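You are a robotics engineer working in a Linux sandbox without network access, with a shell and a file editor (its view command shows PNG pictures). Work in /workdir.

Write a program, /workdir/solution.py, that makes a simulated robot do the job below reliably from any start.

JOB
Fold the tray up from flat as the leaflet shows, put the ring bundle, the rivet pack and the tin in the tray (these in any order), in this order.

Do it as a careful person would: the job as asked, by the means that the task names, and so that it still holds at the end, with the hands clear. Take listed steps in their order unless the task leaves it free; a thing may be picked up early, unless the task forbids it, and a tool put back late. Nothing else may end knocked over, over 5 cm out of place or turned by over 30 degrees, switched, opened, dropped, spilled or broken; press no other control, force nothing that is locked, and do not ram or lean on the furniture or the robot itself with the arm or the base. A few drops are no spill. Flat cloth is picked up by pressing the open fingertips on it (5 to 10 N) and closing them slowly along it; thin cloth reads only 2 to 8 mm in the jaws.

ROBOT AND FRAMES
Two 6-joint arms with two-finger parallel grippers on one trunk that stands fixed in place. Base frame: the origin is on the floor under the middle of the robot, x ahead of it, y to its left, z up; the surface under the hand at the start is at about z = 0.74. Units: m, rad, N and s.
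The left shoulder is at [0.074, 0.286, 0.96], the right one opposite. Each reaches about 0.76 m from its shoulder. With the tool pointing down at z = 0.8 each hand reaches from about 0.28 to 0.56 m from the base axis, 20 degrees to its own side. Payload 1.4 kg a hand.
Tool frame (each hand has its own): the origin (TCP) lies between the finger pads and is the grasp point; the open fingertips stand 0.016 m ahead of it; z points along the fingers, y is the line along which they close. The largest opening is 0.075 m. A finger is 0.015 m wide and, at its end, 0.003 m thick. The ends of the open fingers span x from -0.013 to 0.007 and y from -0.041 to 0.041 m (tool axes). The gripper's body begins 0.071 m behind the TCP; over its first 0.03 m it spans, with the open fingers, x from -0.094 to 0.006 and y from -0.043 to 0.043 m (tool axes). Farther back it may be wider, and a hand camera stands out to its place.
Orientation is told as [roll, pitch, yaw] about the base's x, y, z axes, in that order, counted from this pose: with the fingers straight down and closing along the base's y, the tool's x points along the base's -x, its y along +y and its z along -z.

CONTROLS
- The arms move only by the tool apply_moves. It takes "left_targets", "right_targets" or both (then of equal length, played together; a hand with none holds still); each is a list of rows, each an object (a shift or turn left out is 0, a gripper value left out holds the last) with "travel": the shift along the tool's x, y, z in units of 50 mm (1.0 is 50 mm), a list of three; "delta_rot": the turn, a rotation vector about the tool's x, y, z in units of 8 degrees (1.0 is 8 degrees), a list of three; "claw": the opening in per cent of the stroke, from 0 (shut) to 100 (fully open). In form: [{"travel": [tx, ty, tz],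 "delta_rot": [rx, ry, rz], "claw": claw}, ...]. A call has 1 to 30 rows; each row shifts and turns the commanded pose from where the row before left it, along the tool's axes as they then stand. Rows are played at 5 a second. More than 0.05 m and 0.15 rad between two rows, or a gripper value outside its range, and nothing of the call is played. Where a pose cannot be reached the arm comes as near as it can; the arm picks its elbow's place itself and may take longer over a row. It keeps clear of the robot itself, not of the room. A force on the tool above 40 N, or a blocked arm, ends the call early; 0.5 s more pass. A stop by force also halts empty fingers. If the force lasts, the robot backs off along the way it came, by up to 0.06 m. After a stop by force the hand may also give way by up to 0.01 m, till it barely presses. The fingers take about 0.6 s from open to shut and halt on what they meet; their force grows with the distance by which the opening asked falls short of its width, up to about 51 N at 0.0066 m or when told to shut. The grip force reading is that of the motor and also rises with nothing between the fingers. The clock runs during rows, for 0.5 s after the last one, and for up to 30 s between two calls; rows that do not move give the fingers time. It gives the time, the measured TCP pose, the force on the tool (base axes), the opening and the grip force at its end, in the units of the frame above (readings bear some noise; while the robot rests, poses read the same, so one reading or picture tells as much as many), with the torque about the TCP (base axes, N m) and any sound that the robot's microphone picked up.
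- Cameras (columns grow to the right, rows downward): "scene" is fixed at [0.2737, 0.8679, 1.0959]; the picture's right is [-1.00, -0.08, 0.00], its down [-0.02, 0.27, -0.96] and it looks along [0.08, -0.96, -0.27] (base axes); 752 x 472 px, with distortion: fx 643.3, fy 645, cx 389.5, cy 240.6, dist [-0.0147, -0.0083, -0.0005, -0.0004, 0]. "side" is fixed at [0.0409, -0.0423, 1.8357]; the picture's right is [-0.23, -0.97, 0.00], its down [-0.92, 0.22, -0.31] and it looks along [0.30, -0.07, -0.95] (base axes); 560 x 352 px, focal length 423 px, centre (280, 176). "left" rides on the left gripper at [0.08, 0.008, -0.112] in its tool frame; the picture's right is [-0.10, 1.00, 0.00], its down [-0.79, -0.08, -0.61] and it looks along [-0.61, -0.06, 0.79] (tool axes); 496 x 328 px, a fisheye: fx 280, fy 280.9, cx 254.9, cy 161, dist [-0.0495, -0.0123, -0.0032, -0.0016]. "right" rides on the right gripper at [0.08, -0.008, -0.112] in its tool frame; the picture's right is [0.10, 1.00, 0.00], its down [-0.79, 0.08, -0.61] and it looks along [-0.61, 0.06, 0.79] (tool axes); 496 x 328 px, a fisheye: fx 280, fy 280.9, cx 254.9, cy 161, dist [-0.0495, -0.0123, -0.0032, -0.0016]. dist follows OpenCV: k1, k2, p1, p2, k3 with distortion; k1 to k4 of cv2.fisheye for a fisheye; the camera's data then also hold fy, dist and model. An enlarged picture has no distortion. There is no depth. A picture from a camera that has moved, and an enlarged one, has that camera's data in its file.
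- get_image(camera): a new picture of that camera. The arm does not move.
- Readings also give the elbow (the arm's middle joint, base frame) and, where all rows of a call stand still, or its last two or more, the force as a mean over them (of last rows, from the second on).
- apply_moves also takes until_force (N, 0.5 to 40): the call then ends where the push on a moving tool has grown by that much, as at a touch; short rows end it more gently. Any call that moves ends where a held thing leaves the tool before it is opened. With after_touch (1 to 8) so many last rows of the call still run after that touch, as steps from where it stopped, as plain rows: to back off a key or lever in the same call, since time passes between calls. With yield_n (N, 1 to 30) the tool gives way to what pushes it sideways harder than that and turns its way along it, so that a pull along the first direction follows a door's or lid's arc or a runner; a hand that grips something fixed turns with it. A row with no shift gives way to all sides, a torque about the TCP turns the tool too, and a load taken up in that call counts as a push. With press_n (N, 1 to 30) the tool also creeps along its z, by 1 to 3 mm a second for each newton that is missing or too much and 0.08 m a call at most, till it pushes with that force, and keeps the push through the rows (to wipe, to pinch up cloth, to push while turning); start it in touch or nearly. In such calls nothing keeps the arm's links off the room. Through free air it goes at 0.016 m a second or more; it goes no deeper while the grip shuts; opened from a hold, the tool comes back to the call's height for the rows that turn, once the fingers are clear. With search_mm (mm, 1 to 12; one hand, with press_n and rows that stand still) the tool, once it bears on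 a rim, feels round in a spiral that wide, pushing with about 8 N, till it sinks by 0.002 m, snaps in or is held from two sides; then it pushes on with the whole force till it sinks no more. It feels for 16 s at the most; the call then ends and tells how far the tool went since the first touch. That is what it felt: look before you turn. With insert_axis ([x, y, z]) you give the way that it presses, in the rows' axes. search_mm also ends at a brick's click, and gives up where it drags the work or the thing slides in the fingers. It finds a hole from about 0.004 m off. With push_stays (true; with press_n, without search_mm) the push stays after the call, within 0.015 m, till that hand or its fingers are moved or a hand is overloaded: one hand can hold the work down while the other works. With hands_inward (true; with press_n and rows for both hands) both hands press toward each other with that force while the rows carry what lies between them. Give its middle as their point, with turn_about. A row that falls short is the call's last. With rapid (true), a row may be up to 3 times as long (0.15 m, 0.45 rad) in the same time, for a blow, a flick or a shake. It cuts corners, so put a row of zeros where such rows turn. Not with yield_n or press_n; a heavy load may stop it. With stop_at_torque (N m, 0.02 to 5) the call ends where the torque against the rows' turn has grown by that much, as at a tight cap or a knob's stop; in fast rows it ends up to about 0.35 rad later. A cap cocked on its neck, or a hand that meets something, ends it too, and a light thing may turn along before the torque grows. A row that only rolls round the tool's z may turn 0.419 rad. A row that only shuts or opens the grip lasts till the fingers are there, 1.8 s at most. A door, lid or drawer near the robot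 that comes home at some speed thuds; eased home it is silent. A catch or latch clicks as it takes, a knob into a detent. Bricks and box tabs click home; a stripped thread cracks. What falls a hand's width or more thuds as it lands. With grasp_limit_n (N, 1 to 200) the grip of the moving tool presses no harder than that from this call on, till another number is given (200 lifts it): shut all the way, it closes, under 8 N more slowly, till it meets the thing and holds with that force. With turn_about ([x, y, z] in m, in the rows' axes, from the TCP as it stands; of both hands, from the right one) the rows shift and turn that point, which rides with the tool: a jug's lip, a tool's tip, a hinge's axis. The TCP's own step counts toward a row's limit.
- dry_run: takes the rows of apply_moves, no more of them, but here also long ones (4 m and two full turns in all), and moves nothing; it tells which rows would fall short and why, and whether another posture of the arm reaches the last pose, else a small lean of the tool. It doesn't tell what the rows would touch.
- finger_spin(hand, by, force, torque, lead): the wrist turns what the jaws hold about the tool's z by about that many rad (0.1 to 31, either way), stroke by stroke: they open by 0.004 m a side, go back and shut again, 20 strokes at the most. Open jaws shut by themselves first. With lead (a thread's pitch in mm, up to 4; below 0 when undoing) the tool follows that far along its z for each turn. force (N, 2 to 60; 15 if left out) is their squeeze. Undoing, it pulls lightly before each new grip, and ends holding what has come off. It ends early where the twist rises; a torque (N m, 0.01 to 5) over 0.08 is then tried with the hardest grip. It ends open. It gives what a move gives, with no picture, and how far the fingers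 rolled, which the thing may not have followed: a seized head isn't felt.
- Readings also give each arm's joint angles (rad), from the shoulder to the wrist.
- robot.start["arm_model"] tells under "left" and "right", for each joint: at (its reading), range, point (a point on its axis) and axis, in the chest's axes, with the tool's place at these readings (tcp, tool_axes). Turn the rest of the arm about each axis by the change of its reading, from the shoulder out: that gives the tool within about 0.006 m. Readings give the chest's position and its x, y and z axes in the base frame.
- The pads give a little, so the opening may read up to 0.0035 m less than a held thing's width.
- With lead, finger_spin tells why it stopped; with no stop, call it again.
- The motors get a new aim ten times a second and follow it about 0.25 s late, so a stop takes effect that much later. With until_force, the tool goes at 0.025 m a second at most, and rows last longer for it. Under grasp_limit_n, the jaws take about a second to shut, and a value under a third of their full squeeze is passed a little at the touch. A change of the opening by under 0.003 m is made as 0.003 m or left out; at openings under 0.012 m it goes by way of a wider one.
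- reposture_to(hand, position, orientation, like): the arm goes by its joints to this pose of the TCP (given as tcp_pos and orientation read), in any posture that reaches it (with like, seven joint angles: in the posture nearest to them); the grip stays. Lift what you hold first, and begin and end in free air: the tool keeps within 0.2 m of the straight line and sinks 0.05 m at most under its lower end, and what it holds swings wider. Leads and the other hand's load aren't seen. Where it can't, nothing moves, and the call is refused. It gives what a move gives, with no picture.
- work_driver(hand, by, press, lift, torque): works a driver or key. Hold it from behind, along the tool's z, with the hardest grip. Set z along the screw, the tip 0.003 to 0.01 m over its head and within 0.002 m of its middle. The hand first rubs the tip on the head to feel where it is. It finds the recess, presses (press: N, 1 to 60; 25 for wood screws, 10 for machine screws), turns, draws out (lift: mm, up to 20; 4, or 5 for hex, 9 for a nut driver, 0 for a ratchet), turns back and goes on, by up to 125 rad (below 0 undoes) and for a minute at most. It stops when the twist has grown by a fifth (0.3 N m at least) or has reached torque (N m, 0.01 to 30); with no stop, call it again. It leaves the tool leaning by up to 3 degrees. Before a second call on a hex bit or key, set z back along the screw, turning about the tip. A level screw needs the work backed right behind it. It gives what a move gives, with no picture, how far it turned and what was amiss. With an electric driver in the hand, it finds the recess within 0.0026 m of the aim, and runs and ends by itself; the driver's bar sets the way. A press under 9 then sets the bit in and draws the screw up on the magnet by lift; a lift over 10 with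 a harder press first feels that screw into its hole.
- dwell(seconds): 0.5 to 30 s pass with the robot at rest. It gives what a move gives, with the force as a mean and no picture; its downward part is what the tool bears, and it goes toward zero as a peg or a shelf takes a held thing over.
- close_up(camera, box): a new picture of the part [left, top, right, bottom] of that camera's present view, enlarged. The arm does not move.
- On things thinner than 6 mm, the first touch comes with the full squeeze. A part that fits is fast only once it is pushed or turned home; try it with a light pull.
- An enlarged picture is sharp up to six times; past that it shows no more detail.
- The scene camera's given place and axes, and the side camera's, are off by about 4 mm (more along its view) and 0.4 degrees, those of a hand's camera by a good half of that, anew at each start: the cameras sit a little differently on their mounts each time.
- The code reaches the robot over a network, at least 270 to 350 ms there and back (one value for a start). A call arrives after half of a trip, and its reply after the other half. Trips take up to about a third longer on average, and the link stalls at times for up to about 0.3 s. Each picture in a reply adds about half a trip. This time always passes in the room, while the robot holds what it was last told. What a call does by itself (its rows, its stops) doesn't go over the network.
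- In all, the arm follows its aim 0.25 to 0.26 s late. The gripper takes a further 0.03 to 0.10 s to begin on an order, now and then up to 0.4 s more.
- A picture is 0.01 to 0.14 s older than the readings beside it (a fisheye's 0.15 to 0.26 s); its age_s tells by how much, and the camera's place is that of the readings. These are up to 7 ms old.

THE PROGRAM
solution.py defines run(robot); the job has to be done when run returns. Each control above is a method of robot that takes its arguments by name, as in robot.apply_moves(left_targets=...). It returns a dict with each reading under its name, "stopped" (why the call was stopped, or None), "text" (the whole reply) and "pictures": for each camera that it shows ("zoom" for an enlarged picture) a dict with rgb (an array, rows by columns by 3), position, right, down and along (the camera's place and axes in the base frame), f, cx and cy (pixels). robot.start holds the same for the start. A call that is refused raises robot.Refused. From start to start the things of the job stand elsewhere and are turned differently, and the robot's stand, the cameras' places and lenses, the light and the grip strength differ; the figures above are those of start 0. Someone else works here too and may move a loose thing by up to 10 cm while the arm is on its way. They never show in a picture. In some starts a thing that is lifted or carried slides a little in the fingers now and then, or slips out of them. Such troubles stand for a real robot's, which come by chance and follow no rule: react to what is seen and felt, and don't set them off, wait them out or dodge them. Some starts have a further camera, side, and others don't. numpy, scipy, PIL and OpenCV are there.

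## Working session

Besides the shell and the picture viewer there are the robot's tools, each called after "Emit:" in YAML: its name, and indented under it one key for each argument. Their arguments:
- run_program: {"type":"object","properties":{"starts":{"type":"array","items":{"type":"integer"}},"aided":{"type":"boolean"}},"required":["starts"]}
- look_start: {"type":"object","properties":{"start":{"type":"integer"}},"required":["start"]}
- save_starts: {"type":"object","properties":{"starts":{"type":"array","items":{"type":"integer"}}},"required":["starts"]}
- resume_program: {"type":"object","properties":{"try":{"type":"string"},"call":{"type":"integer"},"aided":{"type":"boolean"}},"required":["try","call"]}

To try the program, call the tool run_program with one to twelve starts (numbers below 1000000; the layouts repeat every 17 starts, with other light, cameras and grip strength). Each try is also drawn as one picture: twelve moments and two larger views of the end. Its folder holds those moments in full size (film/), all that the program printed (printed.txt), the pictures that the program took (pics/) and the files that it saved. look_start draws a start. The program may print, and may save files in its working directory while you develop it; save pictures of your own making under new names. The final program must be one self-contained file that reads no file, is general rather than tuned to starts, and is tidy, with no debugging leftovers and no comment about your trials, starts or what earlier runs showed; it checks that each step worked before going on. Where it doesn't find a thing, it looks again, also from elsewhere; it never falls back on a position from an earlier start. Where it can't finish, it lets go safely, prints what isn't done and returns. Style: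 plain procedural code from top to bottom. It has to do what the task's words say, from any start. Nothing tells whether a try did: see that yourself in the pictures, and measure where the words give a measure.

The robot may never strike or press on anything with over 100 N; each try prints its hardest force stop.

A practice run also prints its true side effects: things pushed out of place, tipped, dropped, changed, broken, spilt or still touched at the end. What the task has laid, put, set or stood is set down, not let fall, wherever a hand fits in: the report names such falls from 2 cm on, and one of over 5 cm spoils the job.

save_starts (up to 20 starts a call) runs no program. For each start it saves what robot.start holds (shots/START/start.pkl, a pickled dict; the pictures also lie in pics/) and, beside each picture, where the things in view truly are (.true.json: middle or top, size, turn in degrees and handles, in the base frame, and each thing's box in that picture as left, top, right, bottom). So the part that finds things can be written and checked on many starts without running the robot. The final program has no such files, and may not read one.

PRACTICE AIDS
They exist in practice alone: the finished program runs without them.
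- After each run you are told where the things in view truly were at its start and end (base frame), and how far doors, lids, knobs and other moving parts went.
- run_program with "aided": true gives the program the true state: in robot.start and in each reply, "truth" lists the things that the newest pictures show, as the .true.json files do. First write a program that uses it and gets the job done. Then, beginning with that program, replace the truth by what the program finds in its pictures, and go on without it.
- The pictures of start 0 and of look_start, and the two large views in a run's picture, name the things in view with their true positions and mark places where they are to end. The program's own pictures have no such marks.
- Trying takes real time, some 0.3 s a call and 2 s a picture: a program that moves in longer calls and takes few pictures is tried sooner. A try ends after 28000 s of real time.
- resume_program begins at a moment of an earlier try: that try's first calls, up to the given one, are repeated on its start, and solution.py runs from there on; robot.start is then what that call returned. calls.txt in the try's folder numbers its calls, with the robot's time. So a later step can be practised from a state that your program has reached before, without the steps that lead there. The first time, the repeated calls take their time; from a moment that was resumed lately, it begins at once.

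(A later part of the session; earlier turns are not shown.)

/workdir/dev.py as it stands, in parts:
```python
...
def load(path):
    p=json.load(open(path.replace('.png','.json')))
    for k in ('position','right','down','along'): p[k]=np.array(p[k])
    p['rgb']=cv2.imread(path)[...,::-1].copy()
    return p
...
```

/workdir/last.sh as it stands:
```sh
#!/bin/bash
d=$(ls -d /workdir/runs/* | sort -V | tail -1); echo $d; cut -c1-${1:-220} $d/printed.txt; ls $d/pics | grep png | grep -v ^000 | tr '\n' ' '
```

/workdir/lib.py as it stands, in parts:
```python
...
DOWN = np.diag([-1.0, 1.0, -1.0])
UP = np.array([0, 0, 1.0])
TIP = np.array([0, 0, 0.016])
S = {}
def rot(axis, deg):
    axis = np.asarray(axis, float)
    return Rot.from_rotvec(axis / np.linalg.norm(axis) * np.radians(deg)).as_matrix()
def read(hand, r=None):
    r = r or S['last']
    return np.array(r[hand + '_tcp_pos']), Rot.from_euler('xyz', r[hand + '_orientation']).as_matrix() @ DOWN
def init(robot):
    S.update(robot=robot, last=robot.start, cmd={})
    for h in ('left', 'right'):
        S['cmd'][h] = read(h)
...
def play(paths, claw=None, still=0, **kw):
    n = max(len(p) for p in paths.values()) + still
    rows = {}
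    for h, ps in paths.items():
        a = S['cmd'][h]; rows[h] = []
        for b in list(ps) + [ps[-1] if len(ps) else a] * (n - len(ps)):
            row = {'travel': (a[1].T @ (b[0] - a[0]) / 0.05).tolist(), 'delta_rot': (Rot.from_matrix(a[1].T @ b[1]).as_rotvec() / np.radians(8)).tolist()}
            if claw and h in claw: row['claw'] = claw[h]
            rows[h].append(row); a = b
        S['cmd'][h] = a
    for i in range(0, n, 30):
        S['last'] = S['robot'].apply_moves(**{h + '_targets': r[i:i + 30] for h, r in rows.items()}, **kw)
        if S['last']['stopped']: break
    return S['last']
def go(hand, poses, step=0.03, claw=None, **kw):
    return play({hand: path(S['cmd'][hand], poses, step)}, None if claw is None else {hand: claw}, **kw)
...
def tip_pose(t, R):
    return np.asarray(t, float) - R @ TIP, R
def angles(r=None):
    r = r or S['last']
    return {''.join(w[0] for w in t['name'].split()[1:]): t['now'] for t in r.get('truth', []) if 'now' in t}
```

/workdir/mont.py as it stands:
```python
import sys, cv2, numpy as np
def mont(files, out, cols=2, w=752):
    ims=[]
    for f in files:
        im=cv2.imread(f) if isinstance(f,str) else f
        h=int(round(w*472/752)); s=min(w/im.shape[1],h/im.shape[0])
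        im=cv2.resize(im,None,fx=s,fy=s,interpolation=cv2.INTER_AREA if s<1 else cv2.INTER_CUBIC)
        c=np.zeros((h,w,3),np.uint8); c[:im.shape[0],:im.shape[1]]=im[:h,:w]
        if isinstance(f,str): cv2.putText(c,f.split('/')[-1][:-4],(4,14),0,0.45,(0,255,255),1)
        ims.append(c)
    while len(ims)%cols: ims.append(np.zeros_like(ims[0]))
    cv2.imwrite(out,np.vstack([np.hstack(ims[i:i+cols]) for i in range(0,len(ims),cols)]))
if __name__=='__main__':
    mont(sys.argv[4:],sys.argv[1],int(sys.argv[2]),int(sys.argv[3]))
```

```bash
cd /workdir; ./last.sh; d=$(ls -d runs/* | tail -1); python3 mont.py pics/m.png 2 600 $(ls $d/pics/*.png | grep -v /000_)
```

```text
/workdir/runs/005_start0
above          t=2.2 l tip [311.8  43.3 782.1] err [ 1.1 -2.7  1.1] rot [-0.1 -0.2 -0.1] F [-0.6, 0.7, -0.3] w 0.0 
above          t=2.2 r tip [ 410.2 -103.4  896.3] err [-44.3 -28.5 125.3] rot [ 0.1  0.2 -0.7] F [-6.1, -3.9, -1.5] w 0.0 
hold           t=4.9 l tip [310.2  44.5 742.6] err [-0.6 -1.5 25.6] rot [-0.2  0.1 -0.4] F [-3.66, 4.22, 14.33] w 0.0 
down           t=6.9 r tip [ 411.8 -102.8  861. ] err [-42.6 -27.9 127. ] rot [ 0.2 -0.1 -0.7] F [2.43, 1.13, 1.47] w 0.0 
in 0.130       t=9.3 r tip [ 401.8 -103.1  858.9] err [-42.7 -28.  122.9] rot [-0.   0.5 -0.4] F [4.07, 1.56, 0.26] w 0.0 
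in 0.125       t=10.8 r tip [ 396.3 -103.5  858.1] err [-43.1 -28.3 122.1] rot [-0.1  0.6 -0.4] F [3.95, 1.55, 0.21] w 0.0 
in 0.121       t=12.2 r tip [ 392.4 -103.1  858.8] err [-43.1 -27.7 122.8] rot [-0.   0.5 -0.4] F [4.37, 1.51, 0.25] w 0.0 
in 0.117       t=13.7 r tip [ 388.8 -102.9  858.8] err [-42.6 -27.4 122.8] rot [-0.   0.4 -0.4] F [4.52, 1.7, 0.07] w 0.0 
arc 5          t=16.0 r tip [ 387.3 -102.2  866.3] err [-43.9 -26.7 121.4] rot [-0.1  0.6 -0.4] F [-0.17, -0.66, -1.66] w 0.0 
{'row': 0.0, 'rwt': -0.0, 'rfe': 0.0, 'rbe': 0.0, 'riw': -0.0, 'fw': 0.0, 'bw': 0.0, 'lfe': -0.0, 'low': -0.0, 'lwt': 0.0, 'liw': 0.0}
arc 10         t=17.5 r tip [ 387.2 -102.4  870.3] err [-43.6 -26.9 121.5] rot [-0.   0.5 -0.3] F [0.37, -0.45, -1.39] w 0.0 
{'row': 0.0, 'rwt': -0.0, 'rfe': 0.0, 'rbe': 0.0, 'riw': -0.0, 'fw': 0.0, 'bw': 0.0, 'lfe': -0.0, 'low': -0.0, 'lwt': 0.0, 'liw': 0.0}
arc 20         t=19.1 r tip [ 386.  -103.   878.7] err [-42.7 -27.4 122.3] rot [-0.   0.4 -0.3] F [2.32, 0.59, -1.67] w 0.0 
{'row': 0.0, 'rwt': -0.0, 'rfe': 0.0, 'rbe': 0.0, 'riw': -0.0, 'fw': 0.0, 'bw': 0.0, 'lfe': -0.0, 'low': -0.0, 'lwt': 0.0, 'liw': 0.0}
arc 30         t=20.8 r tip [ 381.9 -102.2  885.8] err [-43.5 -26.5 122.3] rot [-0.1  0.5 -0.4] F [2.65, 1.17, -0.6] w 0.0 
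{'row': 0.0, 'rwt': -0.0, 'rfe': 0.0, 'rbe': 0.0, 'riw': -0.0, 'fw': 0.0, 'bw': 0.0, 'lfe': -0.0, 'low': -0.0, 'lwt': 0.0, 'liw': 0.0}
arc 40         t=22.5 r tip [ 378.3 -102.   893.5] err [-42.6 -26.2 123.6] rot [ 0.1  0.3 -0.4] F [2.34, 0.56, -0.85] w 0.0 
{'row': 0.0, 'rwt': -0.0, 'rfe': 0.0, 'rbe': 0.0, 'riw': -0.0, 'fw': 0.0, 'bw': 0.0, 'lfe': -0.0, 'low': -0.0, 'lwt': 0.0, 'liw': 0.0}
arc 50         t=24.1 r tip [ 373.5 -102.5  899.3] err [-41.8 -26.5 123.8] rot [ 0.1  0.2 -0.4] F [3.43, 1.67, 0.12] w 0.0 
{'row': 0.0, 'rwt': -0.0, 'rfe': 0.0, 'rbe': 0.0, 'riw': -0.0, 'fw': 0.0, 'bw': 0.0, 'lfe': -0.0, 'low': -0.0, 'lwt': 0.0, 'liw': 0.0}
arc 60         t=25.8 r tip [ 367.  -101.9  903.5] err [-41.9 -25.7 123.5] rot [ 0.1  0.2 -0.3] F [3.66, 1.9, 0.14] w 0.0 
{'row': 0.0, 'rwt': -0.0, 'rfe': 0.0, 'rbe': 0.0, 'riw': -0.0, 'fw': 0.0, 'bw': 0.0, 'lfe': -0.0, 'low': -0.0, 'lwt': 0.0, 'liw': 0.0}
in 0.080       t=28.4 r tip [ 351.6 -103.7  899.9] err [-42.9 -27.1 123.9] rot [-0.   0.5 -0.4] F [4.64, 2.43, 0.48] w 0.0 
{'row': 0.0, 'rwt': -0.0, 'rfe': 0.0, 'rbe': 0.0, 'riw': -0.0, 'fw': 0.0, 'bw': 0.0, 'low': -0.0, 'lfe': -0.0, 'lwt': 0.0, 'liw': 0.0}
in 0.070       t=30.0 r tip [ 341.3 -104.1  899.5] err [-43.2 -27.2 123.5] rot [-0.   0.5 -0.4] F [3.48, 1.57, 0.65] w 0.0 
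{'row': 0.0, 'rwt': -0.0, 'rfe': 0.0, 'rbe': 0.0, 'riw': -0.0, 'fw': 0.0, 'bw': 0.0, 'low': -0.0, 'lfe': -0.0, 'lwt': 0.0, 'liw': 0.0}
in 0.060       t=31.7 r tip [ 331.1 -104.2  899.9] err [-43.4 -27.  123.9] rot [-0.   0.5 -0.4] F [4.35, 2.44, 1.01] w 0.0 
{'row': 0.0, 'rwt': -0.0, 'rfe': 0.0, 'rbe': 0.0, 'riw': -0.0, 'fw': 0.0, 'bw': 0.0, 'low': -0.0, 'lwt': 0.0, 'lfe': -0.0, 'liw': 0.0}
in 0.050       t=33.4 r tip [ 321.4 -104.2  899. ] err [-43.1 -26.7 123. ] rot [-0.   0.5 -0.4] F [4.03, 1.94, 0.6] w 0.0 
{'row': 0.0, 'rwt': -0.0, 'rfe': 0.0, 'rbe': 0.0, 'riw': -0.0, 'fw': 0.0, 'bw': 0.0, 'low': -0.0, 'lwt': 0.0, 'lfe': -0.0, 'liw': 0.0}
back           t=36.2 r tip [ 400.8 -101.1  900.5] err [-43.6 -25.9 124.5] rot [ 0.2  0.  -0.5] F [-6.07, -2.64, -1.57] w 0.0 
{'row': 0.0, 'rwt': -0.0, 'rfe': 0.0, 'rbe': 0.0, 'riw': -0.0, 'fw': 0.0, 'bw': 0.0, 'lfe': -0.0, 'low': -0.0, 'lwt': 0.0, 'lbe': -0.0}
{'row': 0.0, 'rwt': -0.0, 'rfe': 0.0, 'rbe': 0.0, 'riw': -0.0, 'fw': 0.0, 'bw': 0.0, 'lfe': -0.0, 'low': -0.0, 'lwt': 0.0, 'lbe': -0.0}
005_right.png 011_zoom.png 021_zoom.png 033_scene.png 
```

View /workdir/pics/m.png

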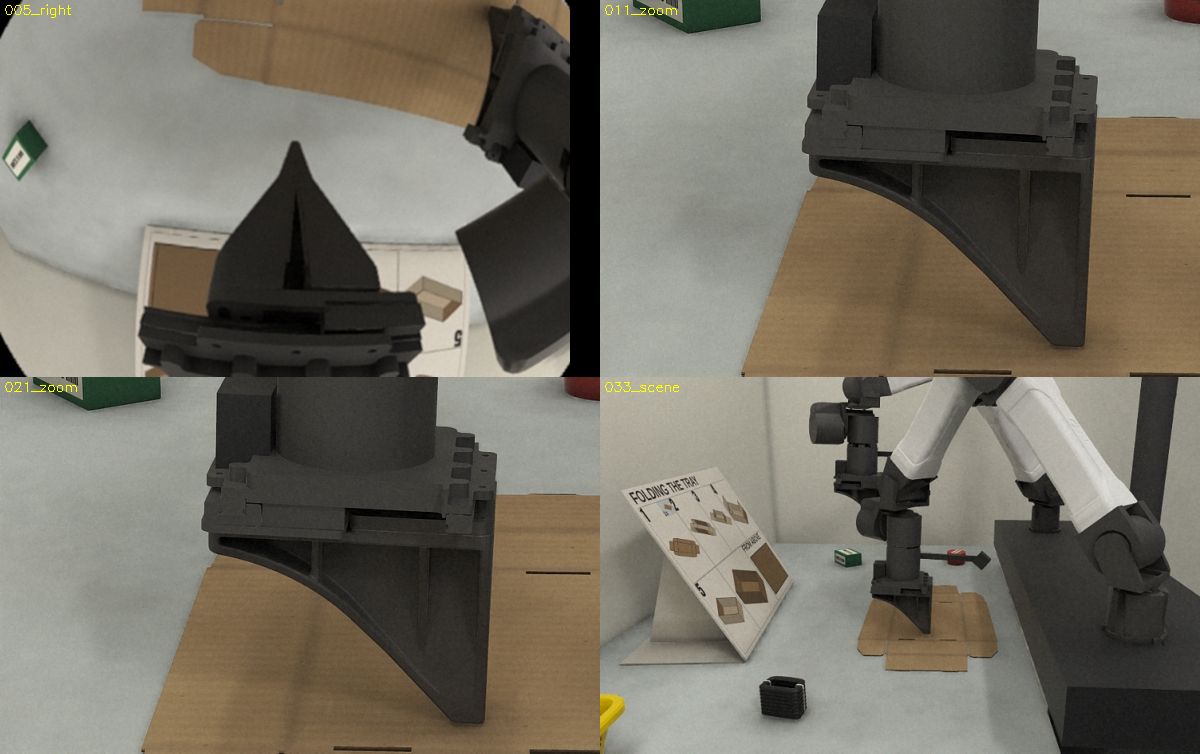

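```bash
cd /workdir
cat >> lib.py <<'EOF'
LOW = np.array([-2.583, -1.536, 0.35, -1.536, 0.035, -2.059])
HIGH = np.array([3.019, 2.059, 3.054, 1.536, 3.107, 2.059])
def ik(hand, pose):
    p, R = pose
    s = 1.0 if hand == 'right' else -1.0
    w = p + R @ [-0.044, 0, -0.166] - [0.06, -0.3 * s, 0.96]
    az = np.arctan2(w[1], w[0])
    e = np.array([np.cos(az), np.sin(az), 0]); n = np.array([-e[1], e[0], 0])
    a = R[:, 2]
    side = np.arcsin(np.clip(a @ n, -1, 1))
    pitch = np.arctan2(a @ e, a[2]) % (2 * np.pi)
    r = w @ e - 0.02 - 0.074 * np.sin(pitch); z = w[2] - 0.074 * np.cos(pitch)
    c = (r * r + z * z - 0.264 ** 2 - 0.2522 ** 2) / (2 * 0.264 * 0.2522)
    bend = np.arccos(np.clip(c, -1, 1))
    q2 = np.arctan2(r, z) - np.arctan2(0.2522 * np.sin(bend), 0.264 + 0.2522 * np.cos(bend))
    q3 = bend + 0.24
    x0 = np.cos(pitch) * e - np.sin(pitch) * UP
    q6 = np.arctan2(np.cross(x0, R[:, 0]) @ a, x0 @ R[:, 0])
    return np.array([az * s, q2, q3, pitch - q2 - q3, np.pi / 2 - side * s, q6 * s])
def margin(hand, pose):
    q = ik(hand, pose)
    return min((q - LOW).min(), (HIGH - q).min())
_log = None
def log(*a):
    global _log
    if _log is None: _log = open('log.txt', 'w')
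    print(*a, file=_log, flush=True)
def show(tag, hand):
    r = S['last']; p, R = read(hand); c = S['cmd'][hand]
    f = lambda v, k=1, d=1: ' '.join('%.*f' % (d, x * k) for x in v)
    an = ' '.join('%s=%.0f' % kv for kv in sorted(angles().items()) if abs(kv[1]) > 0.6)
    log(f"{tag:9s} {hand[0]} [{f(p + R @ TIP, 1000)}] e[{f(p + R @ TIP - c[0] - c[1] @ TIP, 1000)}] F[{f(r.get(hand + '_mean force', r[hand + '_force']), 1, 0)}]", an, r['stopped'] or '')
EOF
sed -i 's#\$d/printed.txt#$d/log.txt $d/printed.txt#' last.sh
python3 - <<'EOF'
from lib import *
import pickle
for s in (0,12):
    d=pickle.load(open(f'shots/{s}/start.pkl','rb'))
    for h in ('left','right'):
        print(ik(h,read(h,d)), d[h+'_joint angles'])
# check with FK
d=pickle.load(open(f'shots/0/start.pkl','rb'))
def fk(h,q):
    m=d['arm_model'][h]; q=np.insert(q,2,0); p=np.array(m['tcp']); R=np.array(m['tool_axes']).T
    for i in range(6,-1,-1):
        if i==2: continue
        Q=Rot.from_rotvec(np.array(m['axis'][i])*(q[i]-m['at'][i])).as_matrix(); o=np.array(m['point'][i]); p=o+Q@(p-o); R=Q@R
    return p+[0,0,0.96],R
for h in ('left','right'):
    pose=(np.array([0.35,0.05,0.8]),rot([0.3,1,0.5],-35)@DOWN)
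    q=ik(h,pose); f=fk(h,q); print(q,f[0]-pose[0],Rot.from_matrix(f[1].T@pose[1]).magnitude())
for z in (0.74,0.8,0.86,0.92):
  print('z',z)
  for y in np.arange(0.2,-0.21,-0.1):
    xs=[x for x in np.arange(0.1,0.7,0.005) if margin('right',tip_pose([x,y,z],DOWN))>0.05]
    print('  y %.1f'%y, (round(min(xs),3),round(max(xs),3)) if xs else None, end='')
  print()
EOF
```

```text
[0.804  0.365  1.4998 1.2734 1.5744 0.802 ] [0.803, 0.365, 0.0, 1.499, 1.274, 1.574, 0.801]
[0.4131 0.0634 1.618  1.4624 1.5709 0.4171] [0.412, 0.063, 0.0, 1.618, 1.463, 1.569, 0.415]
[0.2604 0.2112 1.7038 1.2273 1.5654 0.2604] [0.26, 0.211, 0.0, 1.703, 1.227, 1.566, 0.262]
[-0.4686  0.4372  1.412   1.2856  1.5797 -0.4666] [-0.468, 0.436, 0.0, 1.412, 1.286, 1.58, -0.468]
[0.7335 0.3758 2.2152 0.0224 1.7291 0.4199] [ 0.0002 -0.0001 -0.0001] 0.0001237294104615495
[0.9892 0.8212 1.4056 0.8207 2.1128 1.2338] [ 0.0001  0.     -0.0002] 0.0001394461326175974
z 0.74
  y 0.2 (np.float64(0.1), np.float64(0.2))  y 0.1 (np.float64(0.1), np.float64(0.365))  y 0.0 (np.float64(0.1), np.float64(0.455))  y -0.1 (np.float64(0.1), np.float64(0.51))  y -0.2 (np.float64(0.1), np.float64(0.535))
z 0.8
  y 0.2 (np.float64(0.1), np.float64(0.175))  y 0.1 (np.float64(0.1), np.float64(0.355))  y 0.0 (np.float64(0.1), np.float64(0.445))  y -0.1 (np.float64(0.1), np.float64(0.5))  y -0.2 (np.float64(0.1), np.float64(0.53))
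z 0.86
  y 0.2 None  y 0.1 (np.float64(0.1), np.float64(0.325))  y 0.0 (np.float64(0.1), np.float64(0.42))  y -0.1 (np.float64(0.1), np.float64(0.48))  y -0.2 (np.float64(0.1), np.float64(0.51))
z 0.92
  y 0.2 None  y 0.1 (np.float64(0.1), np.float64(0.25))  y 0.0 (np.float64(0.1), np.float64(0.37))  y -0.1 (np.float64(0.1), np.float64(0.435))  y -0.2 (np.float64(0.1), np.float64(0.47))
```

```bash
cd /workdir; cat > exp.py <<'EOF'
def run(robot):
    init(robot)
    c=np.array([0.313,-0.029,0.741]); a=np.radians(91.7); u=np.array([np.cos(a),np.sin(a),0]); v=np.array([np.sin(a),-np.cos(a),0])
    P=lambda a,b,z: c+a*u+b*v+z*UP
    R=rot(UP,1.7)@DOWN
    go('left',[tip_pose(P(0.085,0.0,0.04),R)],claw=0,still=2); show('above','left')
    go('right',[tip_pose(P(-0.15,0.05,0.12),R),tip_pose(P(-0.06,0.14,0.03),R)],claw=0,still=2); show('above','right')
    go('left',[tip_pose(P(0.085,0,-0.024),R)],step=0.01,still=2); show('hold','left')
    go('right',[tip_pose(P(-0.06,0.14,-0.007),R)],step=0.01,still=2); show('down','right')
    robot.get_image(camera='right')
    for b in (0.13,0.125,0.121,0.117):
        go('right',[tip_pose(P(-0.06,b,-0.005),R)],step=0.005,still=2); show('in %.3f'%b,'right')
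    robot.get_image(camera='right')
    rad=0.117-0.006-0.066
    for ph in (5,10,20,30,40,50,60):
        q=np.radians(ph)
        go('right',[tip_pose(P(-0.06,0.066+0.006+rad*np.cos(q),rad*np.sin(q)),R)],step=0.004,still=2); show('arc %d'%ph,'right')
    robot.get_image(camera='right')
    for b in (0.08,0.07,0.06,0.05):
        go('right',[tip_pose(P(-0.06,b,0.035),R)],step=0.005,still=2); show('in %.3f'%b,'right')
    go('right',[tip_pose(P(-0.06,0.13,0.035),R)],step=0.01,still=2); show('back','right')
    S['last']=robot.dwell(seconds=10); show('wait','left')
    robot.get_image(camera='scene')
EOF
cat lib.py exp.py > solution.py
cat > lastpics.sh <<'EOF'
#!/bin/bash
d=$(ls -d /workdir/runs/* | sort -V | tail -1); python3 /workdir/mont.py /workdir/pics/m.png ${1:-2} ${2:-600} $(ls $d/pics/*.png | grep -v /000_ | tail -${3:-100})
EOF
chmod +x lastpics.sh
```

```text
(no output)
```

Emit:
run_program:
  starts: [0]
  aided: true

```text
start 0: the program ran to its end; ended at 52 s after 25 calls; force stops 0; side effects: kit tray is still touched; picture: runs/006_start0/film.png
truly, at the start (base frame, m): tray middle [0.313, -0.029, 0.741], turned 92.0 degrees; ring bundle middle [0.479, 0.303, 0.761], turned 171.0 degrees; tray inside top [0.309, -0.029, 0.742], turned 92.0 degrees; rivet pack middle [0.542, -0.419, 0.756], turned 128.0 degrees; tin middle [0.258, -0.441, 0.756], turned -117.0 degrees; tray right outer wall middle [0.308, 0.098, 0.741], turned to 0.0 degrees (shut 90.0, open 0.0); tray right back ear middle [0.218, 0.096, 0.741], turned to 0.0 degrees (shut 90.0, open 0.0); tray back wall middle [0.221, -0.032, 0.741], turned to 0.0 degrees (shut 90.0, open 0.0); tray right wall top middle [0.307, 0.126, 0.741], turned to 0.0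 degrees (shut 90.0, open 0.0); tray right inner wall middle [0.306, 0.154, 0.741], turned to 0.0 degrees (shut 90.0, open 0.0); tray right front ear middle [0.399, 0.102, 0.741], turned to 0.0 degrees (shut 90.0, open 0.0); tray front wall middle [0.405, -0.026, 0.741], turned to 0.0 degrees (shut 90.0, open 0.0); tray left wall top middle [0.318, -0.184, 0.741], turned to 0.0 degrees (shut 90.0, open 0.0); tray left outer wall middle [0.317, -0.156, 0.741], turned to 0.0 degrees (shut 90.0, open 0.0); tray left inner wall middle [0.319, -0.212, 0.741], turned to 0.0 degrees (shut 90.0, open 0.0); tray left back ear middle [0.226, -0.16, 0.741], turned to 0.0 degrees (shut 90.0, open 0.0)
truly, at the end (base frame, m): tray middle [0.313, -0.029, 0.741], turned 92.0 degrees; ring bundle middle [0.479, 0.303, 0.761], turned 171.0 degrees; tray inside top [0.309, -0.029, 0.742], turned 92.0 degrees; rivet pack middle [0.542, -0.419, 0.756], turned 128.0 degrees; tin middle [0.258, -0.441, 0.756], turned -117.0 degrees; tray right outer wall middle [0.308, 0.098, 0.741], turned to 0.0 degrees (shut 90.0, open 0.0); tray right wall top middle [0.308, 0.126, 0.741], turned to -0.0 degrees (shut 90.0, open 0.0); tray front wall middle [0.405, -0.026, 0.741], turned to 0.0 degrees (shut 90.0, open 0.0); tray left front ear middle [0.407, -0.154, 0.741], turned to -0.0 degrees (shut 90.0, open 0.0); tray right front ear middle [0.399, 0.101, 0.741], turned to 0.0 degrees (shut 90.0, open 0.0); tray right inner wall middle [0.307, 0.154, 0.741], turned to -0.0 degrees (shut 90.0, open 0.0); tray right back ear middle [0.218, 0.095, 0.741], turned to 0.0 degrees (shut 90.0, open 0.0); tray back wall middle [0.221, -0.032, 0.741], turned to 0.0 degrees (shut 90.0, open 0.0); tray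 left outer wall middle [0.317, -0.156, 0.741], turned to -0.0 degrees (shut 90.0, open 0.0); tray left wall top middle [0.318, -0.184, 0.741], turned to -0.0 degrees (shut 90.0, open 0.0); tray left inner wall middle [0.319, -0.212, 0.741], turned to 0.0 degrees (shut 90.0, open 0.0)
truly, parts that move: tray right outer wall turns from 90 (shut) to 0 (open) degrees: 0 at the start, 0 to 0 on the way, 0 at the end; tray right back ear turns from 90 (shut) to 0 (open) degrees: 0 at the start, 0 to 0 on the way, 0 at the end; tray back wall turns from 90 (shut) to 0 (open) degrees: 0 at the start, 0 to 0 on the way, 0 at the end; tray right wall top turns from 90 (shut) to 0 (open) degrees: 0 at the start, 0 to 0 on the way, -0 at the end; tray right inner wall turns from 90 (shut) to 0 (open) degrees: 0 at the start, 0 to 0 on the way, -0 at the end; tray right front ear turns from 90 (shut) to 0 (open) degrees: 0 at the start, 0 to 0 on the way, 0 at the end; tray front wall turns from 90 (shut) to 0 (open) degrees: 0 at the start, 0 to 0 on the way, 0 at the end; tray left wall top turns from 90 (shut) to 0 (open) degrees: 0 at the start, 0 to 0 on the way, -0 at the end
```

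```bash
cd /workdir; ./last.sh; ./lastpics.sh 2 500
```

```text
/workdir/runs/006_start0
above     l [311.5 53.4 782.4] e[1.1 -2.6 1.4] F[-0 -0 1]  
above     r [454.4 -83.9 771.5] e[-0.3 0.9 0.5] F[-7 -4 0]  
hold      l [310.6 54.5 742.8] e[0.1 -1.5 25.8] F[-3 3 14]  
down      r [455.8 -84.0 740.9] e[1.1 0.8 6.9] F[0 0 4]  
in 0.130  r [454.4 -83.1 741.1] e[9.7 2.1 5.1] F[5 1 2]  
in 0.125  r [453.6 -83.0 741.0] e[13.9 2.3 5.0] F[6 1 1]  
in 0.121  r [451.6 -83.1 740.9] e[15.9 2.3 4.9] F[6 1 1]  
in 0.117  r [447.5 -83.5 741.0] e[15.8 2.0 5.0] F[6 1 1]  
arc 5     r [436.0 -86.4 742.8] e[4.4 -0.9 -2.1] F[5 2 -1]  
arc 10    r [434.0 -87.2 747.0] e[2.9 -1.7 -1.8] F[3 1 -2]  
arc 20    r [430.5 -87.0 754.1] e[1.5 -1.5 -2.3] F[2 1 -1]  
arc 30    r [426.9 -86.5 761.6] e[1.2 -0.9 -1.9] F[5 2 -1]  
arc 40    r [422.9 -86.5 769.4] e[1.7 -0.7 -0.5] F[6 2 -1]  
arc 50    r [415.7 -88.2 773.8] e[0.0 -2.2 -1.7] F[4 2 -1]  
arc 60    r [409.5 -88.1 778.9] e[0.2 -1.9 -1.1] F[6 3 -1]  
in 0.080  r [395.5 -88.9 775.1] e[0.7 -2.3 -0.9] F[4 2 -1]  
in 0.070  r [385.3 -89.9 774.4] e[0.5 -3.0 -1.6] F[5 2 -1]  
in 0.060  r [375.1 -89.4 774.3] e[0.3 -2.2 -1.7] F[4 2 -1]  
in 0.050  r [364.8 -89.6 773.7] e[-0.0 -2.1 -2.3] F[4 2 -1]  
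back      r [445.6 -85.0 777.4] e[0.9 0.1 1.4] F[-5 -3 0]  
wait      l [310.5 53.8 742.6] e[0.0 -2.2 25.6] F[-2 3 14]  
006_right.png 013_right.png 023_right.png 032_scene.png 
```

View /workdir/pics/m.png

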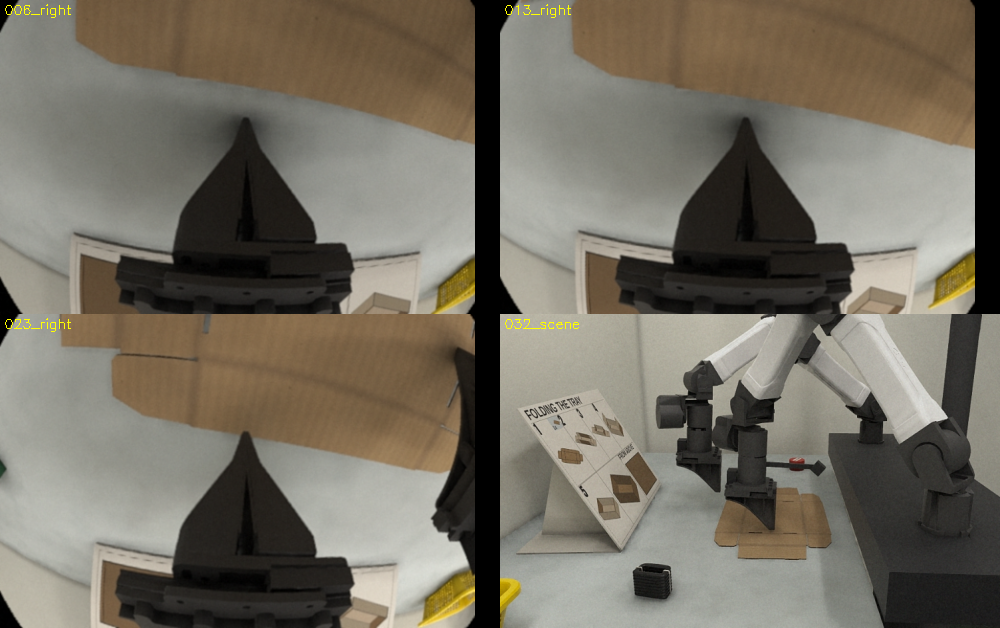

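```bash
cd /workdir
python3 - <<'EOF'
s=open('exp.py').read()
s=s.replace("""    for b in (0.13,0.125,0.121,0.117):
        go('right',[tip_pose(P(-0.06,b,-0.005),R)],step=0.005,still=2); show('in %.3f'%b,'right')""","""    for b in (0.13,0.12,0.115,0.11,0.105,0.10):
        go('right',[tip_pose(P(-0.06,b,-0.001),R)],step=0.005,still=2); show('in %.3f'%b,'right')""")
s=s.replace("rad=0.117-0.006-0.066","rad=0.052").replace("0.066+0.006+rad*np.cos(q)","0.048+rad*np.cos(q)").replace("(0.08,0.07,0.06,0.05)","(0.07,0.06,0.05,0.04)")
s=s.replace("""    robot.get_image(camera='right')
    for b in (0.13,""","""    for b in (0.13,""")
open('exp.py','w').write(s)
EOF
cat lib.py exp.py > solution.py
```

```text
(no output)
```

Emit:
run_program:
  starts: [0]
  aided: true

```text
start 0: the program ran to its end; ended at 55 s after 26 calls; force stops 0; side effects: kit tray is still touched; picture: runs/007_start0/film.png
truly, at the start (base frame, m): tray middle [0.313, -0.029, 0.741], turned 92.0 degrees; ring bundle middle [0.479, 0.303, 0.761], turned 171.0 degrees; tray inside top [0.309, -0.029, 0.742], turned 92.0 degrees; rivet pack middle [0.542, -0.419, 0.756], turned 128.0 degrees; tin middle [0.258, -0.441, 0.756], turned -117.0 degrees; tray right outer wall middle [0.308, 0.098, 0.741], turned to 0.0 degrees (shut 90.0, open 0.0); tray right back ear middle [0.218, 0.096, 0.741], turned to 0.0 degrees (shut 90.0, open 0.0); tray back wall middle [0.221, -0.032, 0.741], turned to 0.0 degrees (shut 90.0, open 0.0); tray right wall top middle [0.307, 0.126, 0.741], turned to 0.0 degrees (shut 90.0, open 0.0); tray right inner wall middle [0.306, 0.154, 0.741], turned to 0.0 degrees (shut 90.0, open 0.0); tray right front ear middle [0.399, 0.102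, 0.741], turned to 0.0 degrees (shut 90.0, open 0.0); tray front wall middle [0.405, -0.026, 0.741], turned to 0.0 degrees (shut 90.0, open 0.0); tray left wall top middle [0.318, -0.184, 0.741], turned to 0.0 degrees (shut 90.0, open 0.0); tray left outer wall middle [0.317, -0.156, 0.741], turned to 0.0 degrees (shut 90.0, open 0.0); tray left inner wall middle [0.319, -0.212, 0.741], turned to 0.0 degrees (shut 90.0, open 0.0); tray left back ear middle [0.226, -0.16, 0.741], turned to 0.0 degrees (shut 90.0, open 0.0)
truly, at the end (base frame, m): tray middle [0.312, -0.029, 0.741], turned 91.0 degrees; ring bundle middle [0.479, 0.303, 0.761], turned 171.0 degrees; tray inside top [0.308, -0.03, 0.742], turned 91.0 degrees; rivet pack middle [0.542, -0.419, 0.756], turned 128.0 degrees; tin middle [0.258, -0.441, 0.756], turned -117.0 degrees; tray right outer wall middle [0.309, 0.097, 0.741], turned to 0.0 degrees (shut 90.0, open 0.0); tray right wall top middle [0.308, 0.126, 0.741], turned to -0.0 degrees (shut 90.0, open 0.0); tray front wall middle [0.404, -0.027, 0.741], turned to 0.3 degrees (shut 90.0, open 0.0); tray left front ear middle [0.405, -0.155, 0.741], turned to 0.0 degrees (shut 90.0, open 0.0); tray right front ear middle [0.399, 0.1, 0.741], turned to 0.0 degrees (shut 90.0, open 0.0); tray right inner wall middle [0.307, 0.154, 0.741], turned to -0.0 degrees (shut 90.0, open 0.0); tray right back ear middle [0.218, 0.096, 0.741], turned to 0.0 degrees (shut 90.0, open 0.0); tray back wall middle [0.22, -0.032, 0.741], turned to 0.0 degrees (shut 90.0, open 0.0); tray left outer wall middle [0.315, -0.156, 0.741], turned to -0.0 degrees (shut 90.0, open 0.0); tray left wall top middle [0.315, -0.185, 0.741], turned to 0.0 degrees (shut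 90.0, open 0.0); tray left inner wall middle [0.316, -0.213, 0.741], turned to -0.0 degrees (shut 90.0, open 0.0)
truly, parts that move: tray right outer wall turns from 90 (shut) to 0 (open) degrees: 0 at the start, 0 to 0 on the way, 0 at the end; tray right back ear turns from 90 (shut) to 0 (open) degrees: 0 at the start, 0 to 0 on the way, 0 at the end; tray back wall turns from 90 (shut) to 0 (open) degrees: 0 at the start, 0 to 0 on the way, 0 at the end; tray right wall top turns from 90 (shut) to 0 (open) degrees: 0 at the start, 0 to 0 on the way, -0 at the end; tray right inner wall turns from 90 (shut) to 0 (open) degrees: 0 at the start, 0 to 0 on the way, -0 at the end; tray right front ear turns from 90 (shut) to 0 (open) degrees: 0 at the start, 0 to 0 on the way, 0 at the end; tray front wall turns from 90 (shut) to 0 (open) degrees: 0 at the start, 0 to 0.3 on the way, 0.3 at the end; tray left wall top turns from 90 (shut) to 0 (open) degrees: 0 at the start, 0 to 0 on the way, 0 at the end
```

```bash
cd /workdir; ./last.sh; ./lastpics.sh 3 500
```

```text
/workdir/runs/007_start0
above     l [311.8 53.4 781.8] e[1.4 -2.6 0.8] F[-0 -0 1]  
above     r [454.3 -83.8 771.6] e[-0.4 1.0 0.6] F[-6 -3 0]  
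hold      l [310.0 54.3 742.8] e[-0.5 -1.7 25.8] F[-3 3 15]  
down      r [455.9 -83.6 740.9] e[1.2 1.2 6.9] F[-3 -2 4]  
in 0.130  r [451.2 -82.8 741.4] e[6.5 2.3 1.4] F[5 2 0]  
in 0.120  r [441.5 -84.5 741.5] e[6.7 0.9 1.5] F[5 2 -0]  
in 0.115  r [437.9 -84.4 741.2] e[8.2 1.1 1.2] F[5 2 0]  
in 0.110  r [435.6 -84.4 741.3] e[10.9 1.3 1.3] F[6 2 -0]  
in 0.105  r [435.1 -84.8 741.3] e[15.4 1.1 1.3] F[7 2 -1]  
in 0.100  r [434.2 -84.9 741.4] e[19.5 1.1 1.4] F[6 1 -1]  
arc 5     r [420.6 -86.9 745.5] e[6.1 -0.9 -0.0] F[2 1 -0]  
arc 10    r [414.5 -88.2 747.0] e[0.6 -2.1 -3.0] F[1 0 -1]  
arc 20    r [413.6 -87.9 755.7] e[2.0 -1.8 -3.1] F[3 1 -1]  
arc 30    r [408.9 -88.7 763.3] e[1.1 -2.5 -3.7] F[3 1 -1]  
arc 40    r [404.8 -87.7 771.7] e[2.2 -1.4 -2.7] F[4 2 -1]  
arc 50    r [397.9 -87.9 778.8] e[1.7 -1.4 -2.0] F[3 1 -1]  
arc 60    r [389.8 -88.9 783.8] e[1.1 -2.1 -2.2] F[4 2 -1]  
in 0.070  r [386.8 -88.0 776.1] e[2.1 -1.1 0.1] F[1 0 1]  
in 0.060  r [375.4 -89.2 773.4] e[0.7 -2.0 -2.6] F[5 2 -1]  
in 0.050  r [365.2 -88.9 773.9] e[0.5 -1.5 -2.1] F[4 2 -1]  
in 0.040  r [354.8 -89.9 774.0] e[0.0 -2.1 -2.0] F[4 2 -1]  
back      r [445.7 -85.2 777.8] e[1.0 -0.1 1.8] F[-6 -3 1]  
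wait      l [309.6 53.0 742.7] e[-0.9 -2.9 25.7] F[-2 3 14]  
014_right.png 024_right.png 034_scene.png 
```

View /workdir/pics/m.png

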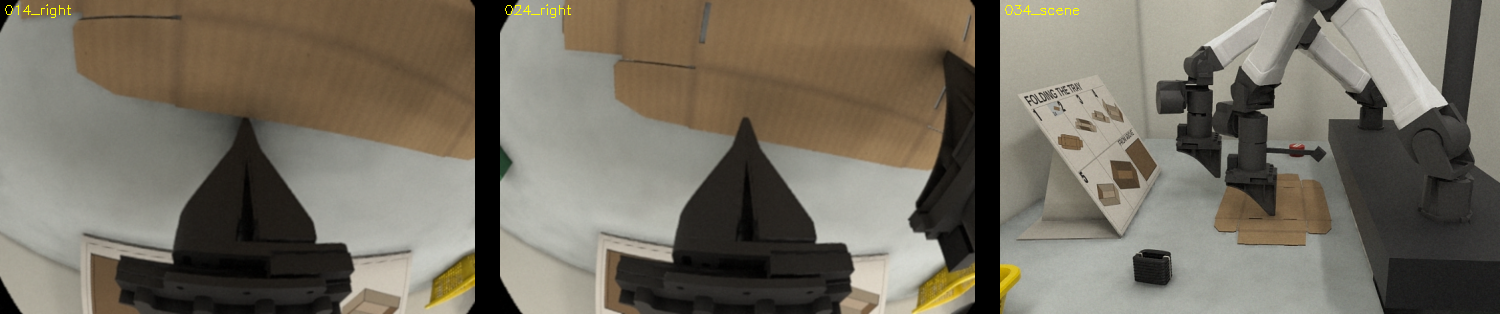

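```bash
cd /workdir; python3 - <<'EOF'
s=open('lib.py').read()
s=s.replace("        if S['last']['stopped']: break\n","        if S['last']['stopped']: break\n    record()\n")
s+='''
import pickle
def record():
    with open('rec.pkl', 'ab') as f:
        pickle.dump((dict(S['cmd']), {k: v for k, v in S['last'].items() if k not in ('pictures', 'text')}), f)
'''
open('lib.py','w').write(s)
EOF
cat > exp.py <<'EOF'
def run(robot):
    init(robot)
    h='right'
    R=DOWN
    t=np.array([0.36,-0.29,0.74])
    go(h,[tip_pose(t+UP*0.05,R)],claw=0,still=2)
    go(h,[tip_pose(t-UP*0.04,R)],step=0.01,still=3); show('press',h)
    for d in ([0.02,0,0],[0.04,0,0],[0.06,0,0],[0,0,0],[-0.03,0,0],[-0.06,0,0],[0,0,0],[0,0.03,0],[0,0.06,0],[0,0,0],[0,-0.03,0],[0,-0.06,0],[0,0,0]):
        go(h,[tip_pose(t-UP*0.04+d,R)],step=0.01,still=3); show('d',h)
    for ax in ([1,0,0],[0,1,0],[0,0,1]):
        for an in (8,-8,0):
            go(h,[tip_pose(t-UP*0.04,rot(ax,an)@R)],step=0.01,still=3); show('r',h)
    go(h,[tip_pose(t+UP*0.08,R)],still=2)
    go('left',[tip_pose([0.3,0.2,0.92],R)],still=2)
    for pos,Rr in (([0.36,-0.06,0.9],R),([0.40,-0.06,0.82],R),([0.40,-0.09,0.78],rot(UP,90)@R),([0.25,-0.09,0.78],rot(UP,90)@R),([0.36,-0.06,0.85],rot([0,1,0],-25)@R),([0.31,-0.15,0.82],rot(UP,90)@R)):
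        go(h,[tip_pose(pos,Rr)],claw=100,still=3); show('look',h); robot.get_image(camera=h)
EOF
cat lib.py exp.py > solution.py
```

```text
(no output)
```

Emit:
run_program:
  starts: [0]

```text
start 0: the program ran to its end; ended at 81 s after 38 calls; force stops 0; side effects: none; picture: runs/008_start0/film.png
truly, at the start (base frame, m): tray middle [0.313, -0.029, 0.741], turned 92.0 degrees; ring bundle middle [0.479, 0.303, 0.761], turned 171.0 degrees; tray inside top [0.309, -0.029, 0.742], turned 92.0 degrees; rivet pack middle [0.542, -0.419, 0.756], turned 128.0 degrees; tin middle [0.258, -0.441, 0.756], turned -117.0 degrees; tray right outer wall middle [0.308, 0.098, 0.741], turned to 0.0 degrees (shut 90.0, open 0.0); tray right back ear middle [0.218, 0.096, 0.741], turned to 0.0 degrees (shut 90.0, open 0.0); tray back wall middle [0.221, -0.032, 0.741], turned to 0.0 degrees (shut 90.0, open 0.0); tray right wall top middle [0.307, 0.126, 0.741], turned to 0.0 degrees (shut 90.0, open 0.0); tray right inner wall middle [0.306, 0.154, 0.741], turned to 0.0 degrees (shut 90.0, open 0.0); tray right front ear middle [0.399, 0.102, 0.741], turned to 0.0 degrees (shut 90.0, open 0.0); tray front wall middle [0.405, -0.026, 0.741], turned to 0.0 degrees (shut 90.0, open 0.0); tray left wall top middle [0.318, -0.184, 0.741], turned to 0.0 degrees (shut 90.0, open 0.0); tray left outer wall middle [0.317, -0.156, 0.741], turned to 0.0 degrees (shut 90.0, open 0.0); tray left inner wall middle [0.319, -0.212, 0.741], turned to 0.0 degrees (shut 90.0, open 0.0); tray left back ear middle [0.226, -0.16, 0.741], turned to 0.0 degrees (shut 90.0, open 0.0)
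truly, at the end (base frame, m): tray middle [0.313, -0.029, 0.741], turned 92.0 degrees; ring bundle middle [0.479, 0.303, 0.761], turned 171.0 degrees; tray inside top [0.309, -0.029, 0.742], turned 92.0 degrees; rivet pack middle [0.542, -0.419, 0.756], turned 128.0 degrees; tin middle [0.258, -0.441, 0.756], turned -117.0 degrees; tray left outer wall middle [0.317, -0.156, 0.741], turned to 0.0 degrees (shut 90.0, open 0.0); tray left wall top middle [0.318, -0.184, 0.741], turned to 0.0 degrees (shut 90.0, open 0.0); tray left inner wall middle [0.319, -0.212, 0.741], turned to 0.0 degrees (shut 90.0, open 0.0); tray left back ear middle [0.226, -0.16, 0.741], turned to 0.0 degrees (shut 90.0, open 0.0); tray left front ear middle [0.407, -0.153, 0.741], turned to 0.0 degrees (shut 90.0, open 0.0); tray back wall middle [0.221, -0.032, 0.741], turned to 0.0 degrees (shut 90.0, open 0.0); tray front wall middle [0.405, -0.026, 0.741], turned to 0.0 degrees (shut 90.0, open 0.0); tray right inner wall middle [0.306, 0.154, 0.741], turned to 0.0 degrees (shut 90.0, open 0.0); tray right wall top middle [0.307, 0.126, 0.741], turned to 0.0 degrees (shut 90.0, open 0.0); tray right outer wall middle [0.308, 0.098, 0.741], turned to 0.0 degrees (shut 90.0, open 0.0); tray right back ear middle [0.218, 0.096, 0.741], turned to 0.0 degrees (shut 90.0, open 0.0)
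truly, parts that move: tray right outer wall turns from 90 (shut) to 0 (open) degrees: 0 at the start, 0 to 0 on the way, 0 at the end; tray right back ear turns from 90 (shut) to 0 (open) degrees: 0 at the start, 0 to 0 on the way, 0 at the end; tray back wall turns from 90 (shut) to 0 (open) degrees: 0 at the start, 0 to 0 on the way, 0 at the end; tray right wall top turns from 90 (shut) to 0 (open) degrees: 0 at the start, 0 to 0 on the way, 0 at the end; tray right inner wall turns from 90 (shut) to 0 (open) degrees: 0 at the start, 0 to 0 on the way, 0 at the end; tray right front ear turns from 90 (shut) to 0 (open) degrees: 0 at the start, 0 to 0 on the way, 0 at the end; tray front wall turns from 90 (shut) to 0 (open) degrees: 0 at the start, 0 to 0 on the way, 0 at the end; tray left wall top turns from 90 (shut) to 0 (open) degrees: 0 at the start, 0 to 0 on the way, 0 at the end
```

```bash
cd /workdir; ./last.sh; ./lastpics.sh 3 500; cat > ident.py <<'EOF'
from lib import *
import sys
def recs(d):
    out=[]
    with open(d+'/rec.pkl','rb') as f:
        while True:
            try: out.append(pickle.load(f))
            except EOFError: return out
def jac(h,pose):
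    q=ik(h,pose); J=np.zeros((6,6)); e=1e-5
    for i in range(3):
        d=np.zeros(3); d[i]=e
        J[:,i]=(ik(h,(pose[0]+d,pose[1]))-q)/e
        J[:,3+i]=(ik(h,(pose[0],Rot.from_rotvec(d).as_matrix()@pose[1]))-q)/e
    return np.linalg.inv(J)
if __name__=='__main__':
    h='right'; A=[];B=[]
    for cmd,r in recs(sys.argv[1])[:24]:
        q=np.delete(r[h+'_joint angles'],2); dq=ik(h,cmd[h])-q
        tau=-jac(h,read(h,r)).T@np.r_[r[h+'_mean force'] if h+'_mean force' in r else r[h+'_force'],r[h+'_ft_torque']]
        print(np.round(dq,3),np.round(tau,2)); A.append(dq);B.append(tau)
    A=np.array(A);B=np.array(B); print([np.round(np.polyfit(A[:,i],B[:,i],1),2) for i in range(6)])
EOF
python3 ident.py $(ls -d runs/* | tail -1)
```

```text
/workdir/runs/008_start0
press     r [362.8 -289.9 738.1] e[2.8 0.1 38.1] F[-3 -0 27]  
d         r [363.5 -290.2 738.8] e[-16.5 -0.2 38.8] F[-5 0 25]  
d         r [364.1 -290.1 739.6] e[-35.9 -0.1 39.6] F[-6 1 23]  
d         r [365.1 -290.0 740.8] e[-54.9 0.0 40.8] F[-7 1 21]  
d         r [362.8 -290.2 737.8] e[2.8 -0.2 37.8] F[1 -0 27]  
d         r [359.0 -290.4 736.7] e[29.0 -0.4 36.7] F[1 -1 29]  
d         r [356.1 -290.6 733.7] e[56.1 -0.6 33.7] F[1 -1 30]  
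d         r [362.6 -290.6 737.8] e[2.6 -0.6 37.8] F[-2 0 26]  
d         r [361.8 -287.6 737.3] e[1.8 -27.6 37.3] F[-2 -5 26]  
d         r [361.0 -286.0 736.6] e[1.0 -56.0 36.6] F[-2 -10 23]  
d         r [362.6 -290.6 738.0] e[2.6 -0.6 38.0] F[0 2 26]  
d         r [363.8 -292.9 738.8] e[3.8 27.1 38.8] F[-1 6 26]  
d         r [364.6 -294.7 739.9] e[4.6 55.3 39.9] F[-1 11 25]  
d         r [362.8 -289.7 738.2] e[2.8 0.3 38.2] F[-0 -1 27]  
r         r [363.3 -289.4 739.4] e[3.3 0.6 39.4] F[-1 -1 28]  
r         r [362.6 -291.2 737.1] e[2.6 -1.2 37.1] F[-2 2 25]  
r         r [363.0 -290.6 737.8] e[3.0 -0.6 37.8] F[0 1 27]  
r         r [362.9 -290.5 739.8] e[2.9 -0.5 39.8] F[-1 0 23]  
r         r [362.1 -290.7 736.4] e[2.1 -0.7 36.4] F[-4 0 32]  
r         r [362.8 -290.8 738.0] e[2.8 -0.8 38.0] F[-2 1 27]  
r         r [362.4 -290.0 737.8] e[2.4 -0.0 37.8] F[-2 0 26]  
r         r [363.1 -291.2 738.1] e[3.1 -1.2 38.1] F[1 0 26]  
r         r [362.8 -289.8 738.1] e[2.8 0.2 38.1] F[-0 -0 26]  
look      r [358.9 -59.2 902.9] e[-1.1 0.8 2.9] F[-4 -3 -1]  
look      r [398.1 -58.0 824.4] e[-1.9 2.0 4.4] F[-2 -1 -0]  
look      r [398.9 -90.4 777.7] e[-1.1 -0.4 -2.3] F[2 1 -0]  
look      r [249.8 -88.7 779.4] e[-0.2 1.3 -0.6] F[2 2 -1]  
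look      r [358.1 -57.9 848.0] e[-1.9 2.1 -2.0] F[-1 -1 -1]  
look      r [311.2 -148.0 820.0] e[1.2 2.0 0.0] F[2 2 0]  
037_right.png 040_right.png 042_right.png 045_right.png 048_right.png 050_right.png [ 0.001  0.001  0.003 -0.004 -0.002  0.001] [-0.07 -0.14 -0.83 -0.65  0.01 -0.06]
[-0.002  0.094  0.04  -0.148 -0.002  0.003] [ 0.01  7.03  2.12 -2.03 -0.04  0.01]
[-0.003  0.086  0.028 -0.196 -0.002 -0.001] [-0.2   6.49  1.18 -2.47 -0.01  0.01]
[-0.004  0.077  0.015 -0.241 -0.002 -0.002] [-0.29  5.62  0.49 -2.84  0.05 -0.03]
[-0.003  0.062  0.007 -0.292 -0.    -0.001] [-0.28  4.61 -0.65 -3.48  0.08 -0.01]
[-0.001  0.091  0.045 -0.155 -0.     0.005] [-0.01  7.82  3.9  -1.02 -0.08  0.04]
[ 0.002  0.105  0.055 -0.084 -0.002  0.008] [ 0.09  8.33  4.44 -0.57 -0.1   0.1 ]
[ 0.002  0.105  0.069 -0.01  -0.009  0.011] [ 0.15  8.45  5.    0.28 -0.18  0.09]
[-0.004  0.094  0.04  -0.148 -0.01   0.001] [-0.17  7.03  2.54 -1.7  -0.02 -0.  ]
[ 0.02   0.089  0.039 -0.155 -0.108  0.039] [ 1.5   6.68  2.2  -1.87 -1.29  0.4 ]
[ 0.042  0.077  0.032 -0.162 -0.22   0.068] [ 3.09  5.79  1.36 -2.   -2.42  0.62]
[-0.008  0.091  0.045 -0.155 -0.016  0.006] [-0.54  7.5   3.4  -1.28  0.06 -0.03]
[-0.025  0.092  0.043 -0.154  0.098 -0.034] [-1.87  7.15  2.84 -1.59  1.22 -0.36]
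[-0.039  0.085  0.04  -0.157  0.222 -0.071] [-3.31  6.54  2.05 -1.91  2.52 -0.8 ]
[ 0.003  0.092  0.045 -0.154  0.007  0.001] [ 0.25  7.51  3.26 -1.44 -0.11  0.03]
[ 0.002  0.099  0.04  -0.151  0.007 -0.007] [ 0.23  7.68  3.32 -1.43  0.22 -0.08]
[-0.008  0.09   0.037 -0.143 -0.018  0.005] [-0.57  6.66  2.25 -1.82 -0.25  0.07]
[-0.006  0.094  0.04  -0.148 -0.014  0.003] [-0.33  7.66  3.59 -1.19 -0.04 -0.02]
[-0.006  0.092  0.033 -0.136 -0.013  0.004] [-0.15  6.66  2.5  -1.67 -0.08  0.03]
[-0.002  0.105  0.039 -0.16  -0.006  0.007] [-0.14  8.24  2.97 -1.47 -0.02  0.04]
[-0.004  0.101  0.029 -0.136 -0.01   0.003] [-0.29  7.2   2.6  -1.77 -0.07  0.02]
[-0.002  0.096  0.035 -0.146 -0.007 -0.013] [-0.05  7.01  2.58 -1.69 -0.09 -0.08]
[-0.003  0.097  0.039 -0.149 -0.007  0.017] [-0.09  7.52  3.66 -1.11  0.03  0.08]
[-0.001  0.096  0.038 -0.147 -0.003 -0.011] [ 0.21  7.17  3.05 -1.48 -0.08 -0.05]
[array([77.06,  0.03]), array([80.44, -0.33]), array([95.96, -1.02]), array([11.55,  0.11]), array([11.32,  0.03]), array([10.04, -0.02])]
```

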